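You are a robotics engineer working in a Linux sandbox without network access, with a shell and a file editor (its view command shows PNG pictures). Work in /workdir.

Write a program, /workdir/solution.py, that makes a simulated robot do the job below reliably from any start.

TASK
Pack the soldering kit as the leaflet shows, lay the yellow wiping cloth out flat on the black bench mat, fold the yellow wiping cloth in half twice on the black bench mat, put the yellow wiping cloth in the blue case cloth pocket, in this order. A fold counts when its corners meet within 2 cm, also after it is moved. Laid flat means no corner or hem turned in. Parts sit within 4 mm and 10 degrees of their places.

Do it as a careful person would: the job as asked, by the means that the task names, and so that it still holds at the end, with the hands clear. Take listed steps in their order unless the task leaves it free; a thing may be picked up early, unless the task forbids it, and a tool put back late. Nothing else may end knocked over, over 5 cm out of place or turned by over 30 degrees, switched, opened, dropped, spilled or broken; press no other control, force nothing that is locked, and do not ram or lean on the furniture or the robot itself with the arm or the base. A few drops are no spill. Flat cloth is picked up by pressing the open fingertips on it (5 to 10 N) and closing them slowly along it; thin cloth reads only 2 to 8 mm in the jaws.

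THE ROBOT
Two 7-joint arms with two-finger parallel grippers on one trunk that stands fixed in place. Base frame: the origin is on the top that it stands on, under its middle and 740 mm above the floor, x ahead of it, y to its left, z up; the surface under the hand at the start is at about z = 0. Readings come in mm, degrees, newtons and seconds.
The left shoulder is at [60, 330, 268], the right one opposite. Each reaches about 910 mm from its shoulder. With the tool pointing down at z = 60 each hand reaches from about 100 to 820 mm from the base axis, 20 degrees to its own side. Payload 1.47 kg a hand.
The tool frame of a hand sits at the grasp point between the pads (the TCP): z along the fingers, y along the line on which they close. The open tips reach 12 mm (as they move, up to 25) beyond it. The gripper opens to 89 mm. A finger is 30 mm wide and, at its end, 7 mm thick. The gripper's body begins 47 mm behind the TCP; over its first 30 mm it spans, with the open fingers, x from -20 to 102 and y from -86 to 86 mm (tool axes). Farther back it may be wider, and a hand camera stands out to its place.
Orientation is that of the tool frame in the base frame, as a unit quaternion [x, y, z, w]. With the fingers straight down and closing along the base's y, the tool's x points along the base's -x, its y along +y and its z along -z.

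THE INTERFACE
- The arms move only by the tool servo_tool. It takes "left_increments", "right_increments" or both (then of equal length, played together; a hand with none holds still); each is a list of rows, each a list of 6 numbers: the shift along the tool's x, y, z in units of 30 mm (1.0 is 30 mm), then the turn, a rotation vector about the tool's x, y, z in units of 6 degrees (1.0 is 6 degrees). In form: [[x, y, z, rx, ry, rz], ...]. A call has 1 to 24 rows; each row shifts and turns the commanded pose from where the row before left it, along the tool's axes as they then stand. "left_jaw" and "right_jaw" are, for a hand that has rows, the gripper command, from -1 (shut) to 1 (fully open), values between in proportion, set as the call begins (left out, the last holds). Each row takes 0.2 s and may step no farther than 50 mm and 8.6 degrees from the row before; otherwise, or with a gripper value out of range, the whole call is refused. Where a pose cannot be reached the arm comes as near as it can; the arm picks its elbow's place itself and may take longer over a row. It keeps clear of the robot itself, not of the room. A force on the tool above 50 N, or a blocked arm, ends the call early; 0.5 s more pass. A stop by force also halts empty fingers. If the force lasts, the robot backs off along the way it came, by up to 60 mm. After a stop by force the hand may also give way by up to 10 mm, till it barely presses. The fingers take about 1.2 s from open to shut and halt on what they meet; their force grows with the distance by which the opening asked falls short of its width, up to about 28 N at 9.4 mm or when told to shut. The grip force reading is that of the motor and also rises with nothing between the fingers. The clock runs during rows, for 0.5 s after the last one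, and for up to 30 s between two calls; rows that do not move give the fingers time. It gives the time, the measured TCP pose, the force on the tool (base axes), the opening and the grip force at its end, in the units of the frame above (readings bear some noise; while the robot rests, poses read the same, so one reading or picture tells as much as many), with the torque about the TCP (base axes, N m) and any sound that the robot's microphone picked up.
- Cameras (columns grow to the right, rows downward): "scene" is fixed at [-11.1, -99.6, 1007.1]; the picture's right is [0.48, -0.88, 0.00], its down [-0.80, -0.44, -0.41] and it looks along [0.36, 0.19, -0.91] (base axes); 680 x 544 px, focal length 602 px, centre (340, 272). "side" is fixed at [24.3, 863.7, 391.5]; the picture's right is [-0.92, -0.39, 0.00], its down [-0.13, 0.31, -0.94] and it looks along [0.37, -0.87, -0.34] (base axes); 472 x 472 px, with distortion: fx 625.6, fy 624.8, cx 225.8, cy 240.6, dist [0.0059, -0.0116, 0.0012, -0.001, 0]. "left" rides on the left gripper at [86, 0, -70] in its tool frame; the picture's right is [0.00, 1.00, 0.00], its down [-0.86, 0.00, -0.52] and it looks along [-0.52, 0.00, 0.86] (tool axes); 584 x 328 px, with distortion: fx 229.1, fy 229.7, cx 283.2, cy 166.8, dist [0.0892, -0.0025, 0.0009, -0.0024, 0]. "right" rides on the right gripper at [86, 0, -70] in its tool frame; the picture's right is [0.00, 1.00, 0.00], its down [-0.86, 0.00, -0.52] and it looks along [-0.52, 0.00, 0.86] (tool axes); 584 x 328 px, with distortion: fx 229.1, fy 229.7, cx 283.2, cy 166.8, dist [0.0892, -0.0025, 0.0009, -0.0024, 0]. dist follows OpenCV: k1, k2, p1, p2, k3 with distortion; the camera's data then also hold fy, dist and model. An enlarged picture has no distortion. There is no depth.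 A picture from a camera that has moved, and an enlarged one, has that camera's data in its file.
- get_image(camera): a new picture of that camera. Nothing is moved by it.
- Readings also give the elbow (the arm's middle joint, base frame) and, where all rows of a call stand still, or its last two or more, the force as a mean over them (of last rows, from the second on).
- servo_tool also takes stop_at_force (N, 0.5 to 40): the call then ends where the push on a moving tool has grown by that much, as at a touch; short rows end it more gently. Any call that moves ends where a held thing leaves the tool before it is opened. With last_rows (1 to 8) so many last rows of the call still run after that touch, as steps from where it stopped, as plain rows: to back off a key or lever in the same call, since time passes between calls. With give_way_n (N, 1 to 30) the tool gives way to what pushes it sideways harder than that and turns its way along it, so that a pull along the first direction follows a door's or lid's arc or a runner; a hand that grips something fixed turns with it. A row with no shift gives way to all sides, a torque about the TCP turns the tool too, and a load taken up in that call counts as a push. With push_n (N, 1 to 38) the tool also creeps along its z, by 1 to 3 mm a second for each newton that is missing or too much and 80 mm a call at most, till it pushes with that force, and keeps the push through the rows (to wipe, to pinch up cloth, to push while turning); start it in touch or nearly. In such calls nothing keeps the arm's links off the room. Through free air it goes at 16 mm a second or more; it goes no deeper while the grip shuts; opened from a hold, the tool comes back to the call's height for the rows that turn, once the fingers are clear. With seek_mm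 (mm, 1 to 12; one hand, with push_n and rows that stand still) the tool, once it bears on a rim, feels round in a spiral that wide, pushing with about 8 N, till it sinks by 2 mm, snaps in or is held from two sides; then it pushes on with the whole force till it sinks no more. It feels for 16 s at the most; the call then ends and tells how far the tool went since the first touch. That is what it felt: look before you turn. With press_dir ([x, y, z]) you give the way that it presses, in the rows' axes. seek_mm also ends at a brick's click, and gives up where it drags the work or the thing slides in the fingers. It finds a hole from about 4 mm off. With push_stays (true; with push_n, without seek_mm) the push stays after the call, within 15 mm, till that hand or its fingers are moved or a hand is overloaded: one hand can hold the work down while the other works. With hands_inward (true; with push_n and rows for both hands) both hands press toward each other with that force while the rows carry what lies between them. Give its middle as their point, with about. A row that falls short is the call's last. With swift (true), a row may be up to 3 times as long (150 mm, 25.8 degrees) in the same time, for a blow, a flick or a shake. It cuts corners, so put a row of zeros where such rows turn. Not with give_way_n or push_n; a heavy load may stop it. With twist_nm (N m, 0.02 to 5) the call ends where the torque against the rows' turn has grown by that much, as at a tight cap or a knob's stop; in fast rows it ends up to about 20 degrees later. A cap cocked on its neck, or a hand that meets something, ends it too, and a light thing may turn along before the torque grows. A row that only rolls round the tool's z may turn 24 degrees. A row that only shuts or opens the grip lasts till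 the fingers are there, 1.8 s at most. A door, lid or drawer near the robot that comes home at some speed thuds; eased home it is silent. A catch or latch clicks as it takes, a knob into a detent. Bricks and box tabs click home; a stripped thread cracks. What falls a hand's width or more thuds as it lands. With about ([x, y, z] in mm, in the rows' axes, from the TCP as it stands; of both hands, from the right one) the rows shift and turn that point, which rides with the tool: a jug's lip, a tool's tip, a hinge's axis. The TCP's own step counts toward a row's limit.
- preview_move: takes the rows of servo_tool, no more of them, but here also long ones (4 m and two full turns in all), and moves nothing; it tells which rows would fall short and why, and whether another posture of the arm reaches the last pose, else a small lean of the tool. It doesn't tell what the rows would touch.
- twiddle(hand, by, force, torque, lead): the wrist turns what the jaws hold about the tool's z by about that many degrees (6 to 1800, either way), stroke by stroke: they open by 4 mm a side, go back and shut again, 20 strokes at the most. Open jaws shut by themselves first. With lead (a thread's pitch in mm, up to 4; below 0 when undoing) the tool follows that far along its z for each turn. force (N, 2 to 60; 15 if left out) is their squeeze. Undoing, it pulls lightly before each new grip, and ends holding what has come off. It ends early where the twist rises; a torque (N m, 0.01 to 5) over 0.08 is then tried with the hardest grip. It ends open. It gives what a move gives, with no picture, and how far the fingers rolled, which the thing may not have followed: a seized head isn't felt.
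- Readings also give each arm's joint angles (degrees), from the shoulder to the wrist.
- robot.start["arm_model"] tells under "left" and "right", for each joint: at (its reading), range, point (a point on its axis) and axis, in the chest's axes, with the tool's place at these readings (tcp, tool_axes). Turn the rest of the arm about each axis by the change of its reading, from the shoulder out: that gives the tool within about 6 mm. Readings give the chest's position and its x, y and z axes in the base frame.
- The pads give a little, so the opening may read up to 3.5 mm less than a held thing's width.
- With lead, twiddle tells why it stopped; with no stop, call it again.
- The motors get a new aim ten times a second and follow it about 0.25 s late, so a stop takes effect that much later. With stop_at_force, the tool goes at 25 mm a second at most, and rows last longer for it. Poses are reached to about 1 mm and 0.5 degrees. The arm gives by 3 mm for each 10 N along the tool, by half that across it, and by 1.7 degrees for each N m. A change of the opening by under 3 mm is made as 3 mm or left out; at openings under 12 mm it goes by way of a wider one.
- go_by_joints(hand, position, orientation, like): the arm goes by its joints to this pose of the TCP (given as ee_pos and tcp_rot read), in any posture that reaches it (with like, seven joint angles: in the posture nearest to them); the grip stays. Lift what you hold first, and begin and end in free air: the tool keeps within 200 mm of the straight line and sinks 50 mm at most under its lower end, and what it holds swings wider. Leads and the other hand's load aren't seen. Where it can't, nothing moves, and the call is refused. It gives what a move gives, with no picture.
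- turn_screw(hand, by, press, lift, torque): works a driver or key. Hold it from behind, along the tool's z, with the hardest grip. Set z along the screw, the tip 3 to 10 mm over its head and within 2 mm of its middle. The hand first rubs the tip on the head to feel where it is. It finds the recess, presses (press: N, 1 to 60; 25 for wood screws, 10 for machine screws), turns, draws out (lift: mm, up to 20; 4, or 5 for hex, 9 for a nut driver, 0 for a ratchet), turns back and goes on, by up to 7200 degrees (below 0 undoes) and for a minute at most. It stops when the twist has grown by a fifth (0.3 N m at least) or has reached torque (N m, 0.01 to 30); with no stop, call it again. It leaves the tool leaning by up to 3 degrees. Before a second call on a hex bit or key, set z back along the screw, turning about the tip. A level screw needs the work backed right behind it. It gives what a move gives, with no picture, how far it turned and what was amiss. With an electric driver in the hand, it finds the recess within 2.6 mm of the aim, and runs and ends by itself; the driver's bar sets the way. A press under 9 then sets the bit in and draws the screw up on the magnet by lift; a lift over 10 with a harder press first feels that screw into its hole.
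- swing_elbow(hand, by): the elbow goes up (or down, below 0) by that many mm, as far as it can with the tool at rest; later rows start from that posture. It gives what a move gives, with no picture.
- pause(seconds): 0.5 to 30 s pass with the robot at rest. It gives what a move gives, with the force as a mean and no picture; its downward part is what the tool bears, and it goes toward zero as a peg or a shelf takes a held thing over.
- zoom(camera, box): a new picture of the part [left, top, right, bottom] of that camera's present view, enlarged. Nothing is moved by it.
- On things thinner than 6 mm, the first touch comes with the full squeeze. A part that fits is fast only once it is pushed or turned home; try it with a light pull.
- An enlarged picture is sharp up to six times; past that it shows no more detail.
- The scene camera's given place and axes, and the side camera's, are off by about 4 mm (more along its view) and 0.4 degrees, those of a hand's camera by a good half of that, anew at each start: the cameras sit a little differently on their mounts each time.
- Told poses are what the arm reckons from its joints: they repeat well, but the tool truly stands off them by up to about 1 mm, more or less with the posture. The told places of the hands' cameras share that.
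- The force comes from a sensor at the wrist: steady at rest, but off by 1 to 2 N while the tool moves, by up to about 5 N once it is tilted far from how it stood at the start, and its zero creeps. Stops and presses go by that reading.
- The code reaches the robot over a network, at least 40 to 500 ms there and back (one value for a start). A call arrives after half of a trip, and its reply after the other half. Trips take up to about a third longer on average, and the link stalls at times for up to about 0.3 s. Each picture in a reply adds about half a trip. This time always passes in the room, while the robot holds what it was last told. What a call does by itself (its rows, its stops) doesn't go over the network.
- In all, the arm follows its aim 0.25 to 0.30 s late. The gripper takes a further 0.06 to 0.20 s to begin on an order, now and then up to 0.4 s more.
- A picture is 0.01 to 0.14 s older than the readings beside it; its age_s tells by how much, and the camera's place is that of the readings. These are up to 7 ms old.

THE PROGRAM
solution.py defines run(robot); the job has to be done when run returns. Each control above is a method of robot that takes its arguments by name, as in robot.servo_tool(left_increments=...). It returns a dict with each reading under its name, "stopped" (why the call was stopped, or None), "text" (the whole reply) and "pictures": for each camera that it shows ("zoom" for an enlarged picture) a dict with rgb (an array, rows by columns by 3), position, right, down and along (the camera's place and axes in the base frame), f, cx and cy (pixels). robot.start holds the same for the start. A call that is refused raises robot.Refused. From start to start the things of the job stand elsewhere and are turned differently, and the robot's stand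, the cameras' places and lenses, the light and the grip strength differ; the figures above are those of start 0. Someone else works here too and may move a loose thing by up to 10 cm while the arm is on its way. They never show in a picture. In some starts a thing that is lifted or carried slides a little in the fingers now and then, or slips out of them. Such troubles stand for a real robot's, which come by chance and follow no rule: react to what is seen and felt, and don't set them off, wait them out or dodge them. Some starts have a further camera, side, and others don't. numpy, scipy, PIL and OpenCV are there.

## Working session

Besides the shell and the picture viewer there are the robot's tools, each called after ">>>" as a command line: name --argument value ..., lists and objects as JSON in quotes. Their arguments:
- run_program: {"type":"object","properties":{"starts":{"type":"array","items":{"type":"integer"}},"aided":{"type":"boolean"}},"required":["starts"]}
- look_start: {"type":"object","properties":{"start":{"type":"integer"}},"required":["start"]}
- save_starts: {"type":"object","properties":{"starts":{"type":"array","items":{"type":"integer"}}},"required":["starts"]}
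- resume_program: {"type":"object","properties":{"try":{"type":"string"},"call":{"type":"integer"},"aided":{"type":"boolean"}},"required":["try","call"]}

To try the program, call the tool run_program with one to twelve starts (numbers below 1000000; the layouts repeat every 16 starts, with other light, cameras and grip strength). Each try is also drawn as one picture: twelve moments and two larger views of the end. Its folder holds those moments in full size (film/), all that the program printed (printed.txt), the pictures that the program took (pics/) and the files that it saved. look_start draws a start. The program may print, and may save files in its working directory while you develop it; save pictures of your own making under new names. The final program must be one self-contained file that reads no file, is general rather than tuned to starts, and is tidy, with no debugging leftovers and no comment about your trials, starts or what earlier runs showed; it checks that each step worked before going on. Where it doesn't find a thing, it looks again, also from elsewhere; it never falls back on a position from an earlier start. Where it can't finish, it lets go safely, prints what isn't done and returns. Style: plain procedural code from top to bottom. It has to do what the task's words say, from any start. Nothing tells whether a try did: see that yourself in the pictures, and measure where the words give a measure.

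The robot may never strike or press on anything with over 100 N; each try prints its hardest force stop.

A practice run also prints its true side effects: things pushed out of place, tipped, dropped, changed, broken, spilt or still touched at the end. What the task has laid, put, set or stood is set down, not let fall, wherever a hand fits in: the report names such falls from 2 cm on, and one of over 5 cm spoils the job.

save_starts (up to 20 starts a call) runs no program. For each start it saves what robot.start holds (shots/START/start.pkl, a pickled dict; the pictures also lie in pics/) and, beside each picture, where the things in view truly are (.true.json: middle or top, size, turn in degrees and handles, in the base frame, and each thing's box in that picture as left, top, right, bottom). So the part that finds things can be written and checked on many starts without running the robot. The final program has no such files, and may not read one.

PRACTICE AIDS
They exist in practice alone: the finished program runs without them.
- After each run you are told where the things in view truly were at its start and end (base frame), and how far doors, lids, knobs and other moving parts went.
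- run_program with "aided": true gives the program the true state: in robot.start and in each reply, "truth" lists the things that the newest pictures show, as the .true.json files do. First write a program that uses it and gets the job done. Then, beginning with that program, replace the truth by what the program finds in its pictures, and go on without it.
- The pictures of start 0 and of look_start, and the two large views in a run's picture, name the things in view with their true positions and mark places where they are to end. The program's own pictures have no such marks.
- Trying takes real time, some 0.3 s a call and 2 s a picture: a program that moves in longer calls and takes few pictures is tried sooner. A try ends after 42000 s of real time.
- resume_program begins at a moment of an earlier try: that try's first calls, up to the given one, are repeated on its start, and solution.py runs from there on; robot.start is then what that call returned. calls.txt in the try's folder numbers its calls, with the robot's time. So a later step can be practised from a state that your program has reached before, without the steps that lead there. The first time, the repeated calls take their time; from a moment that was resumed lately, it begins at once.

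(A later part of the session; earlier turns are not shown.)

```bash
cd /workdir; cat src/y_run.py src/z_dev.py; cat /tmp/e.py; cat build.sh
```

```text
# ---------------------------------------------------------------- the job

def begin(robot):
    """What the program knows, as it stands at the start."""
    job = dict(robot=robot, reading=robot.start, gains={}, mounts={}, cameras={}, parts={}, packed=[], dropped=set(),
               cloth=np.empty((0, 3)), case=None, mat=None)
    for camera in ('scene', *HANDS):
        picture = robot.start['pictures'][camera]
        job['gains'][camera], job['mounts'][camera] = white_gains(picture['rgb']), np.eye(4)
        whole = job['cameras'][camera] = prepare(picture, job['gains'][camera], np.eye(4))
        if camera in HANDS:
            whole['pose'] = np.linalg.inv(tool(job, camera)) @ whole['pose']
    return job


def run(robot):
    job = begin(robot)
    try:
        pack_kit(job)
        park(job)
        pickle.dump({k: v for k, v in job.items() if k != 'robot'}, open('job.pkl', 'wb')); log('PACKED')
        fold_and_stow(job)
        log('DONE')
    except (Unfinished, robot.Refused) as problem:
        print('Not done:', problem); log('NOT DONE', problem)
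        let_go(job, HANDS)
    park(job)


import pickle, traceback, time, os
np.set_printoptions(precision=1, suppress=True, linewidth=200)
_T0 = time.time()
_STATE = {}
def log(*a):
    with open('log.txt', 'a') as f:
        print('[%4d %5.1f #%d]' % (time.time() - _T0, _STATE.get('time', 0), _STATE.get('n', 0)), *[round(x, 2) if isinstance(x, float) else x for x in a], file=f)
def start_number():
    return int(os.getcwd().split('start')[-1].split('_')[0].split('/')[0])
class Spy:
    def __init__(self, robot):
        self.robot, self.start, self.Refused = robot, robot.start, robot.Refused
    def __getattr__(self, name):
        def call(**k):
            t = time.time()
            _STATE['n'] = _STATE.get('n', 0) + 1
            r = getattr(self.robot, name)(**k)
            _STATE['last'] = r
            _STATE['time'] = r.get('time', _STATE.get('time', 0))
            with open('spy.txt', 'a') as f:
                print('#%d %s real %.1f sim %.1f' % (_STATE['n'], name, time.time() - t, _STATE['time']), {a: (len(b) if 'incr' in a else b) for a, b in k.items()},
                      r['text'].replace('\n', ' | ') if name not in ('get_image', 'zoom') else '', file=f)
            if r.get('truth'):
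                with open('truth.txt', 'a') as f:
                    print(_STATE['n'], repr([(t['name'], t.get('centre', t.get('top')), t.get('yaw'), t.get('tilt'), t.get('own_corners')) for t in r['truth']]), file=f)
            return r
        return call
_run = run
V = dict(short=-4, dx=1, dy=0, mid=3, reach1=35, reach2=38, jam=6, reach4=44, along4=66, insets=(60, 18), H=65, W4=30, high=0)
def run(robot):
    k = start_number() // 16
    V.update(VARIANTS[k % len(VARIANTS)]); log('V', V)
    try: _run(Spy(robot))
    except Exception: log(traceback.format_exc())
VARIANTS = [{}]
def truth_cloth(job, camera=None):
    r = job['robot'].get_image(camera=camera) if camera else _STATE.get('last', {})
    for t in r.get('truth') or []:
        if t['name'] == 'yellow wiping cloth':
            c = np.array(t['own_corners']) - [*job['mat'][:2, 3], 0]
            return 'T %s %s' % (c.round().astype(int).tolist(), t.get('lies_open'))
    return ''
VARIANTS = [dict(reach2=a, along4=b, reach4=c, H=d, W4=e, high=f) for a, b, c, d, e, f in [
    (30, 66, 44, 62, 30, 0), (38, 66, 36, 62, 30, 8), (46, 66, 44, 85, 42, 0), (30, 80, 36, 62, 42, 8),
    (38, 80, 44, 62, 30, 0), (46, 80, 44, 62, 30, 8), (30, 66, 30, 85, 30, 8), (38, 66, 44, 62, 42, 8),
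    (34, 80, 36, 85, 30, 0), (34, 66, 36, 62, 42, 0), (30, 80, 44, 62, 30, 8), (34, 66, 52, 62, 30, 0)]]
#!/bin/sh
# build.sh [extra file]: development build (with logging); the final one leaves out z_dev
cd /workdir; cat src/[a-z]_*.py $1 > solution.py; python3 -c "import solution"
```

```bash
cd /workdir; cat src/f_pack.py
```

```text
# ---------------------------------------------------------------- taking a part from one place to another

HOVER = 60
GRIP_MARGIN = 14
RELEASE_MARGIN = 7


def grips(name, lying, tips):
    """The ways to hold a part down to a height on it: the tool's pose in the part's frame, the width and a cost."""
    x, y, _ = PARTS[name]['size']
    if lying:
        choices = [(0, tilt, y, abs(tilt - 67) / 5) for tilt in (67, 75)]
    elif is_round(name):
        choices = [(0, tilt, x, abs(tilt) / 4) for tilt in (0, 12, 28)]
    else:
        choices = [(90, tilt, x, abs(tilt) / 10) for tilt in (0, 20, -20)] + [(0, tilt, y, 5) for tilt in (0, 25)]
    return [(grip_at(name, yaw, tilt, width, tips - 2 * bool(tilt and not lying)), width, cost)
            for yaw, tilt, width, cost in choices]


def grip_at(name, yaw, tilt, width, tips):
    tip, sine, cosine = tip_reach(width), math.sin(math.radians(abs(tilt))), math.cos(math.radians(tilt))
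    back = (tip - 9) * sine
    if tilt > 45:
        back = max(back, tip * sine + FINGER_HALF * cosine - (PARTS[name]['size'][0] / 2 - 2))
    height = tips + tip * cosine + FINGER_HALF * sine
    return pose_of((*(turn('z', yaw) @ [back * np.sign(tilt), 0, height]), yaw, tilt, 0))


def top_grips(name):
    """The ways to hold a lying part from straight above, across it or by its ends."""
    _, y, z = PARTS[name]['size']
    heights = (45, 17) if is_brush(name) else (z / 2,)
    return [(frame((0, 0, height), turn('x', spin + skew)) @ grip_at(name, 0, 90, width, -FINGER_HALF), width,
             abs(skew) / 2 + (heights[0] - height) / 10) for height in heights
            for spin, width in ((0, y), (180, y), (90, z), (270, z)) for skew in (0, 15, -15) if width < 80]


def alike(name, pose):
    """The poses in which an upright part looks the same."""
    spins = [0] if is_lying(pose) else range(0, 360, 15 if is_round(name) else 180)
    return [pose @ frame(rotation=turn('z', spin)) for spin in spins]


def with_part(name, grip, width):
    """The hand's boxes and one around the part that it holds."""
    points = apply(np.linalg.inv(grip), hull_of(name))
    return np.concatenate([hand_boxes(width), [[points.min(0), points.max(0)]]])


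def arm_cost(hand, goal):
    """How awkward a stance is for the arm."""
    yaw, radius = SIDE[hand] * goal[3], np.linalg.norm(wrist_way(hand, goal))
    if not -25 < yaw < 250:
        return math.inf
    return max(0, 10 - yaw) / 15 + max(0, yaw - 110) / 60 + max(0, radius - 640) / 12 + max(0, 190 - radius) / 25


def roomy(poses, grip, width, points):
    """Those of a part's poses that leave room for the hand, each with a cost for how little."""
    boxes = hand_boxes(min(width, FULL_OPENING))
    rooms = [min(gap(frame((0, 0, lift)) @ pose @ grip, boxes, points) for lift in (8, 35)) for pose in poses]
    return [(pose, 12 * max(0, 1 - room / 12) ** 2) for pose, room in zip(poses, rooms) if room > 1.5]


def plan_transfer(job, name, targets, holds, rim, limit):
    """Chooses a hand, a hold and routes that take a part to one of the targets, over a rim of some height."""
    part = levelled(name, job['parts'][name])
    points = obstacles(job, but=name)
    options = []
    for grip, width, grip_cost in holds:
        starts = roomy(alike(name, part), grip, width + GRIP_MARGIN, points)
        ends = roomy(targets, grip, width + RELEASE_MARGIN, points[points[:, 2] > rim])
        for hand, (start, start_cost), (target, end_cost) in itertools.product(HANDS, starts, ends):
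            pick, place = stance_of(start @ grip, hand), stance_of(target @ grip, hand)
            cost = (grip_cost + start_cost + end_cost + arm_cost(hand, pick) + arm_cost(hand, place)
                    + abs(pick[3] - place[3]) / 150 + (stance(job, hand)[2] > 350)
                    + 4 * sum(np.abs(pick - failed).max() < 20 for failed in job['failed picks']))
            if place[4] > 45:
                cost += 4 * (1 + pose_of(place)[1, 2] * SIDE[hand])
            options.append(dict(cost=cost, hand=hand, grip=grip, width=width, pick=pick, place=place, target=target,
                                rise=rim - apply(target, hull_of(name))[:, 2].min() + 14))
    options = sorted((plan for plan in options if plan['cost'] < limit), key=lambda plan: plan['cost'])
    for hand in dict.fromkeys(plan['hand'] for plan in options):
        park(job, [other(hand)])
        plan = first_workable(job, name, [plan for plan in options if plan['hand'] == hand])
        if plan:
            log(name, hand, round(plan['cost'], 1), plan['pick'], plan['place'], [round(way[2]) for way in plan['carry']])
            return plan
    log('NO WAY', name, len(options))
    return None


def first_workable(job, name, options):
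    """The first of one hand's options that its arm can carry out, with its routes."""
    approaches, beyond = {}, set()
    vias = apply(job['case'], [(x, -CASE_HALF[1] - 45, 0) for x in (-140, 60)])[:, :2]
    for plan in options:
        hand, pick, place = plan['hand'], plan['pick'], plan['place']
        start, end = [tuple(np.round(each)) for each in (pick, place)]
        if end in beyond or len(beyond) + len(approaches) > 12:
            continue
        if start not in approaches:
            boxes = hand_boxes(min(plan['width'] + GRIP_MARGIN, FULL_OPENING))
            ways = routes(hand, stance(job, hand), pick + HOVER * UP, boxes, obstacles(job))
            approaches[start] = first_in_reach(job, hand, ways, after=[pick])
        if approaches[start]:
            boxes = with_part(name, plan['grip'], plan['width'])
            ways = routes(hand, pick, place + plan['rise'] * UP, boxes, obstacles(job, but=name), vias)
            carry = first_in_reach(job, hand, ways, [*approaches[start], pick], [place])
            if carry:
                return {**plan, 'approach': approaches[start], 'carry': carry}
            beyond.add(end)
    return None


def close_view(job, hand, name, pose):
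    size = np.array(PARTS[name]['size'])
    return take(job, hand, block_around(pose, size[:2] / 2 + 14, size[2]))


def holds(job, plan):
    return -8 < opening(job, plan['hand']) - plan['width'] < 3


def pick_up(job, name, plan):
    """Goes to the part, looks at it once more and grips it. Returns whether it is held."""
    hand, width = plan['hand'], plan['width']
    spread = min(width + GRIP_MARGIN, FULL_OPENING)
    set_jaws(job, [hand], spread)
    if not go_along(job, hand, plan['approach']):
        return False
    view = take(job, hand)
    if not track(job, view, name):
        survey_parts(job, loose(job))
        return False
    for each in loose(job):
        if each != name:
            track(job, view, each, least=.65)
    part = min(alike(name, levelled(name, job['parts'][name])),
               key=lambda pose: np.abs(pose @ plan['grip'] - pose_of(plan['pick']))[:3, :3].sum())
    pick = stance_of(part @ plan['grip'], hand)
    room = gap(pose_of(pick + 8 * UP), hand_boxes(spread), obstacles(job, but=name))
    if np.abs(pick - plan['pick']).max() > 15 or room < .5 or not go_along(job, hand, [pick + (HOVER - 5) * UP]):
        return False
    stopped = move(job, {hand: pick}, stop_at_force=6)
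    there, sure = refit(close_view(job, hand, name, part), name, part, 5)
    log('  before grip', bool(stopped), sure, (there - part)[:3, 3])
    if not stopped and arrived(job, {hand: pick}) and sure > .2 and np.linalg.norm((there - part)[:3, 3]) < 4:
        set_jaws(job, [hand], width - 11)
        if holds(job, plan):
            part[:2, 3] = (tool(job, hand) @ np.linalg.inv(plan['grip']))[:2, 3]
            fitted, sure = refit(close_view(job, hand, name, part), name, part, 2.5)
            log('  gripped', sure, np.linalg.inv(part)[:3] @ fitted[:, 3], opening(job, hand))
            plan['rest'] = fitted if sure > .3 else part
            plan['grip'] = np.linalg.inv(plan['rest']) @ tool(job, hand)
            return True
        set_jaws(job, [hand], spread)
    move(job, {hand: pick + HOVER * UP})
    return False


def fetch(job, name, plan):
    """Picks a part up and carries it over its target. Returns whether it is held there."""
    hand = plan['hand']
    if not pick_up(job, name, plan):
        log('  not picked', job['reading']['stopped'], opening(job, hand))
        job['failed picks'].append(plan['pick'])
        return False
    lifted = stance(job, hand)
    lifted[2] = plan['carry'][0][2]
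    if go_along(job, hand, [lifted, *plan['carry'][1:]], 150) and holds(job, plan):
        return True
    give_up(job, name, plan)
    return False


def let_go(job, hands):
    """Lowers whatever these hands still hold till it rests, and opens them."""
    for hand in hands:
        if opening(job, hand) > 1.2 and job['reading'][hand + '_grasp_force'] > 8:
            here = stance(job, hand)
            move(job, {hand: here + (25 - here[2]) * UP}, stop_at_force=4)
            set_jaws(job, [hand], opening(job, hand) + GRIP_MARGIN)
            lift_off(job, [hand])


def give_up(job, name, plan):
    """Sets a part back where it was taken from or else down where it is, and looks where one that has fallen lies."""
    hand = plan['hand']
    log('LOST', name, opening(job, hand), stance(job, hand))
    job['failed picks'].append(plan['pick'])
    if holds(job, plan):
        above = stance_of(plan['rest'] @ plan['grip'], hand) + 25 * UP
        boxes = with_part(name, plan['grip'], plan['width'])
        way = first_in_reach(job, hand, routes(hand, stance(job, hand), above, boxes, obstacles(job, but=name)))
        if way and go_along(job, hand, way, 150):
            return set_down(job, name, plan, plan['rest'])
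    let_go(job, [hand])
    job['dropped'].add(name)
    survey_parts(job, loose(job))


def creep(job, hand, goal, force):
    """Goes slowly to a stance, till the hand meets something."""
    here = stance(job, hand)
    count = math.ceil(np.linalg.norm((goal - here)[:3]) / 2 + .01)
    return follow(job, {hand: np.linspace(here, goal, count + 1)[1:]}, stop_at_force=force)


def set_down(job, name, plan, pose):
    hand = plan['hand']
    creep(job, hand, stance_of(pose @ plan['grip'], hand) - 6 * UP, 4)
    let_part_go(job, name, plan, pose)


def let_part_go(job, name, plan, pose):
    """Opens the fingers a little and draws them off a part that rests in this pose."""
    hand = plan['hand']
    set_jaws(job, [hand], plan['width'] + RELEASE_MARGIN)
    job['parts'][name] = pose
    here = stance(job, hand)
    if here[4] > 45:
        away = np.r_[-45 * tool(job, hand)[:3, 2], 0, 0, 0]
    else:
        away = (apply(pose, hull_of(name))[:, 2].max() + 15 - here[2] + tip_reach(plan['width'])) * UP
    move(job, {hand: here + away}, 100)


def free_poses(job, name, rotations):
    """The poses of a part on the mat, in these rotations, that keep it farthest from other things."""
    spots = apply(job['mat'], lattice(range(-60, 61, 15), range(-90, 121, 15), [MAT_TOP]))
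    poses = np.array([frame(spot) @ resting(name, rotation) for spot in spots for rotation in rotations])
    axes = poses[:, None, :2, 3] + np.linspace(0, PARTS[name]['size'][2], 5)[:, None] * poses[:, None, :2, 2]
    rooms = KDTree(obstacles(job, but=name)[:, :2]).query(axes)[0].min(1)
    return [poses[best] for best in np.argsort(-rooms)[:24] if rooms[best] > rooms.max() - 10]


def shift(job, name):
    """Moves a part to a free place on the mat. Returns whether there is a way.

    One that has tipped over is stood up there, or else laid down so that the hand has room for that.
    """
    lying, ways = is_lying(job['parts'][name]), []
    if not is_brush(name):
        tips = max(PARTS[name]['size'][2] / 2 - 20, 1) if lying else PARTS[name]['tips']
        ways.append((grips(name, lying, tips), [turn('z', each) for each in range(0, 360, 15)]))
    if lying:
        ways.append((top_grips(name), [turn('ZY', (each, 90)) for each in (120, 150, 180)]))
    for choices, rotations in ways:
        targets = [levelled(name, pose) for pose in free_poses(job, name, rotations)]
        plan = plan_transfer(job, name, targets, choices, MAT_TOP, math.inf)
        if plan:
            if fetch(job, name, plan):
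                set_down(job, name, plan, plan['target'])
            return True
    return False


# ---------------------------------------------------------------- packing the kit

# For each try at a recess: which of the grips that the picture allows to go by, and the offsets to feel at.
PROBES = ((0, [(0, 0), (1.6, 0), (-1.6, 0)]), (1, [(0, 0), (0, 1.5), (0, -1.5)]), (0, [(0, 0), (3.2, 0), (-3.2, 0)]))


def measure_in_hand(job, name, plan):
    """The tool's pose in the held part's frame if the part has stayed put, and if it has slid; the likelier first."""
    hand, grip = plan['hand'], plan['grip']
    expected = tool(job, hand) @ np.linalg.inv(grip)
    view = close_view(job, hand, name, expected)
    across = unit(grip[:3, 1] * [1, 1, 0])
    pads = frame(apply(grip, (0, 0, 8)), np.column_stack([np.cross(across, [0, 0, 1]), across, [0, 0, 1]]))
    sideways, highest = (np.arange(-6, 6.1), 7) if is_brush(name) else ([-.5, 0, .5], 2)
    slides = lattice(sideways, [-.6, 0, .6], np.arange(-11, highest + .1), [0], np.arange(-8, 8.1), [0])
    poses = expected @ pads @ nudge(slides) @ np.linalg.inv(pads)
    matches, sizes = outline_match(view, name, expected, poses), np.abs(slides) @ [1.5, 0, .5, 0, 1, 0]
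    merits = matches - .03 * np.sqrt(sizes + 1)
    stayed, slid = np.where(sizes < 1.6, merits, -1).argmax(), merits.argmax()
    log('  in hand', matches[stayed], slides[stayed][[0, 2, 4]], matches[slid], slides[slid][[0, 2, 4]])
    order = [slid, stayed] if matches[slid] > matches[stayed] + .075 else [stayed, slid]
    return np.linalg.inv(poses[order]) @ tool(job, hand)


def lower_in(job, hand, goal, depth, offsets):
    """Feels for the recess at these offsets from a stance that lies depth below its rim, and goes in."""
    for offset in offsets:
        aim = goal + np.r_[turn('z', goal[3])[:2, :2] @ offset, 0, 0, 0, 0]
        if move(job, {hand: aim + (depth + 5) * UP}, 60) or not arrived(job, {hand: aim + (depth + 5) * UP}):
            return False
        if not creep(job, hand, aim + max(depth - 6, 0) * UP, 3):
            stopped = move(job, {hand: aim}, stop_at_force=7)
            log('  lowered', offset, bool(stopped), stance(job, hand) - aim)
            if stance(job, hand)[2] < aim[2] + depth / 4:
                return True
        log('  rim', offset, stance(job, hand) - aim - depth * UP, job['reading'][hand + '_force'], job['reading'][hand + '_ft_torque'])
        move(job, {hand: np.r_[stance(job, hand)[:2], aim[2] + depth + 5, aim[3:]]}, 60)
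    return False


def put_in(job, name, plan):
    """Lines the held part up with its recess, lowers it and lets go. Returns whether it went in."""
    hand = plan['hand']
    target = np.linalg.inv(plan['case']) @ plan['target']
    for choice, offsets in PROBES:
        grip = measure_in_hand(job, name, plan)[choice]
        job['parts'][name] = tool(job, hand) @ np.linalg.inv(grip)
        case = track_case(job, take(job, hand), hand)
        case = job['case'] if case is None else case
        goal = stance_of(case @ target @ grip, hand)
        tips = apply(pose_of(goal), box_corners(hand_boxes(plan['width'] + RELEASE_MARGIN)[[0, 3]]))[..., 2].min()
        short = max(0, foam_top(name) + case[2, 3] + 3 - tips)
        above = np.r_[goal[:2], stance(job, hand)[2], goal[3:]]
        went_in = lower_in(job, hand, goal + short * UP, foam_top(name) - CASE_FLOOR - short, offsets)
        if not holds(job, plan):
            break
        if went_in:
            let_part_go(job, name, plan, seat(name, job['case']))
            return True
        move(job, {hand: above})
    return False


def sits(job, view, name):
    """Whether a view shows the part in its recess."""
    target = seat(name, job['case'])
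    pose, _, support = snap([view], part_edges(name), target, (2, 2, 2, 2, 2, 0), 3.5)
    log('  seated', support, np.linalg.inv(target)[:3] @ pose @ [0, 0, 20, 1], likeness(view, name, pose[None])[0])
    return support > .2 and np.linalg.norm(apply(pose, (0, 0, 20)) - apply(target, (0, 0, 20))) < 8


def is_packed(job, name, hand):
    """Looks at a part that was let go in its recess, if need be a second time from above."""
    if sits(job, take(job, hand), name):
        return True
    park(job)
    return sits(job, take(job, 'scene', block_around(job['parts'][name], (60, 60), 120)), name)


def neighbours(job, name):
    """The loose parts that are close enough to a part to be in the hand's way, the nearest first."""
    own = KDTree(apply(job['parts'][name], surface(name)))
    gaps = {each: own.query(apply(job['parts'][each], surface(each)))[0].min()
            for each in loose(job) if each != name and each in job['parts']}
    return [each for each in sorted(gaps, key=gaps.get) if gaps[each] < 80]


def pack_part(job, name):
    job['failed picks'], shifted = [], []
    for attempt in range(14):
        if name not in job['parts'] and survey_parts(job, [name]):
            continue
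        lying, plan = is_lying(job['parts'][name]), None
        if lying == is_brush(name):
            targets = alike(name, seat(name, job['case']))
            plan = plan_transfer(job, name, targets, grips(name, lying, PARTS[name]['tips']), foam_top(name), 15 + attempt)
        if plan is None:
            movable = sorted((name, *neighbours(job, name)), key=shifted.count)
            shifted.append(next((each for each in movable if shift(job, each)), None))
            if shifted[-1] is None:
                survey_parts(job, loose(job))
            continue
        plan['case'] = job['case']
        if not fetch(job, name, plan):
            continue
        if not put_in(job, name, plan):
            give_up(job, name, plan)
            survey_parts(job, [name])
        elif is_packed(job, name, plan['hand']):
            job['packed'].append(name)
            return
        else:
            job['dropped'].add(name)
            del job['parts'][name]
    raise Unfinished(f'the {name} is not packed')


def pack_kit(job):
    survey_case(job)
    log('case', job['case'][:3, 3], heading(job['case']), [m[:3, 3] for m in job['mounts'].values()])
    log('missing', survey_parts(job, list(PARTS)))
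    for name in PARTS:
        pack_part(job, name)
```

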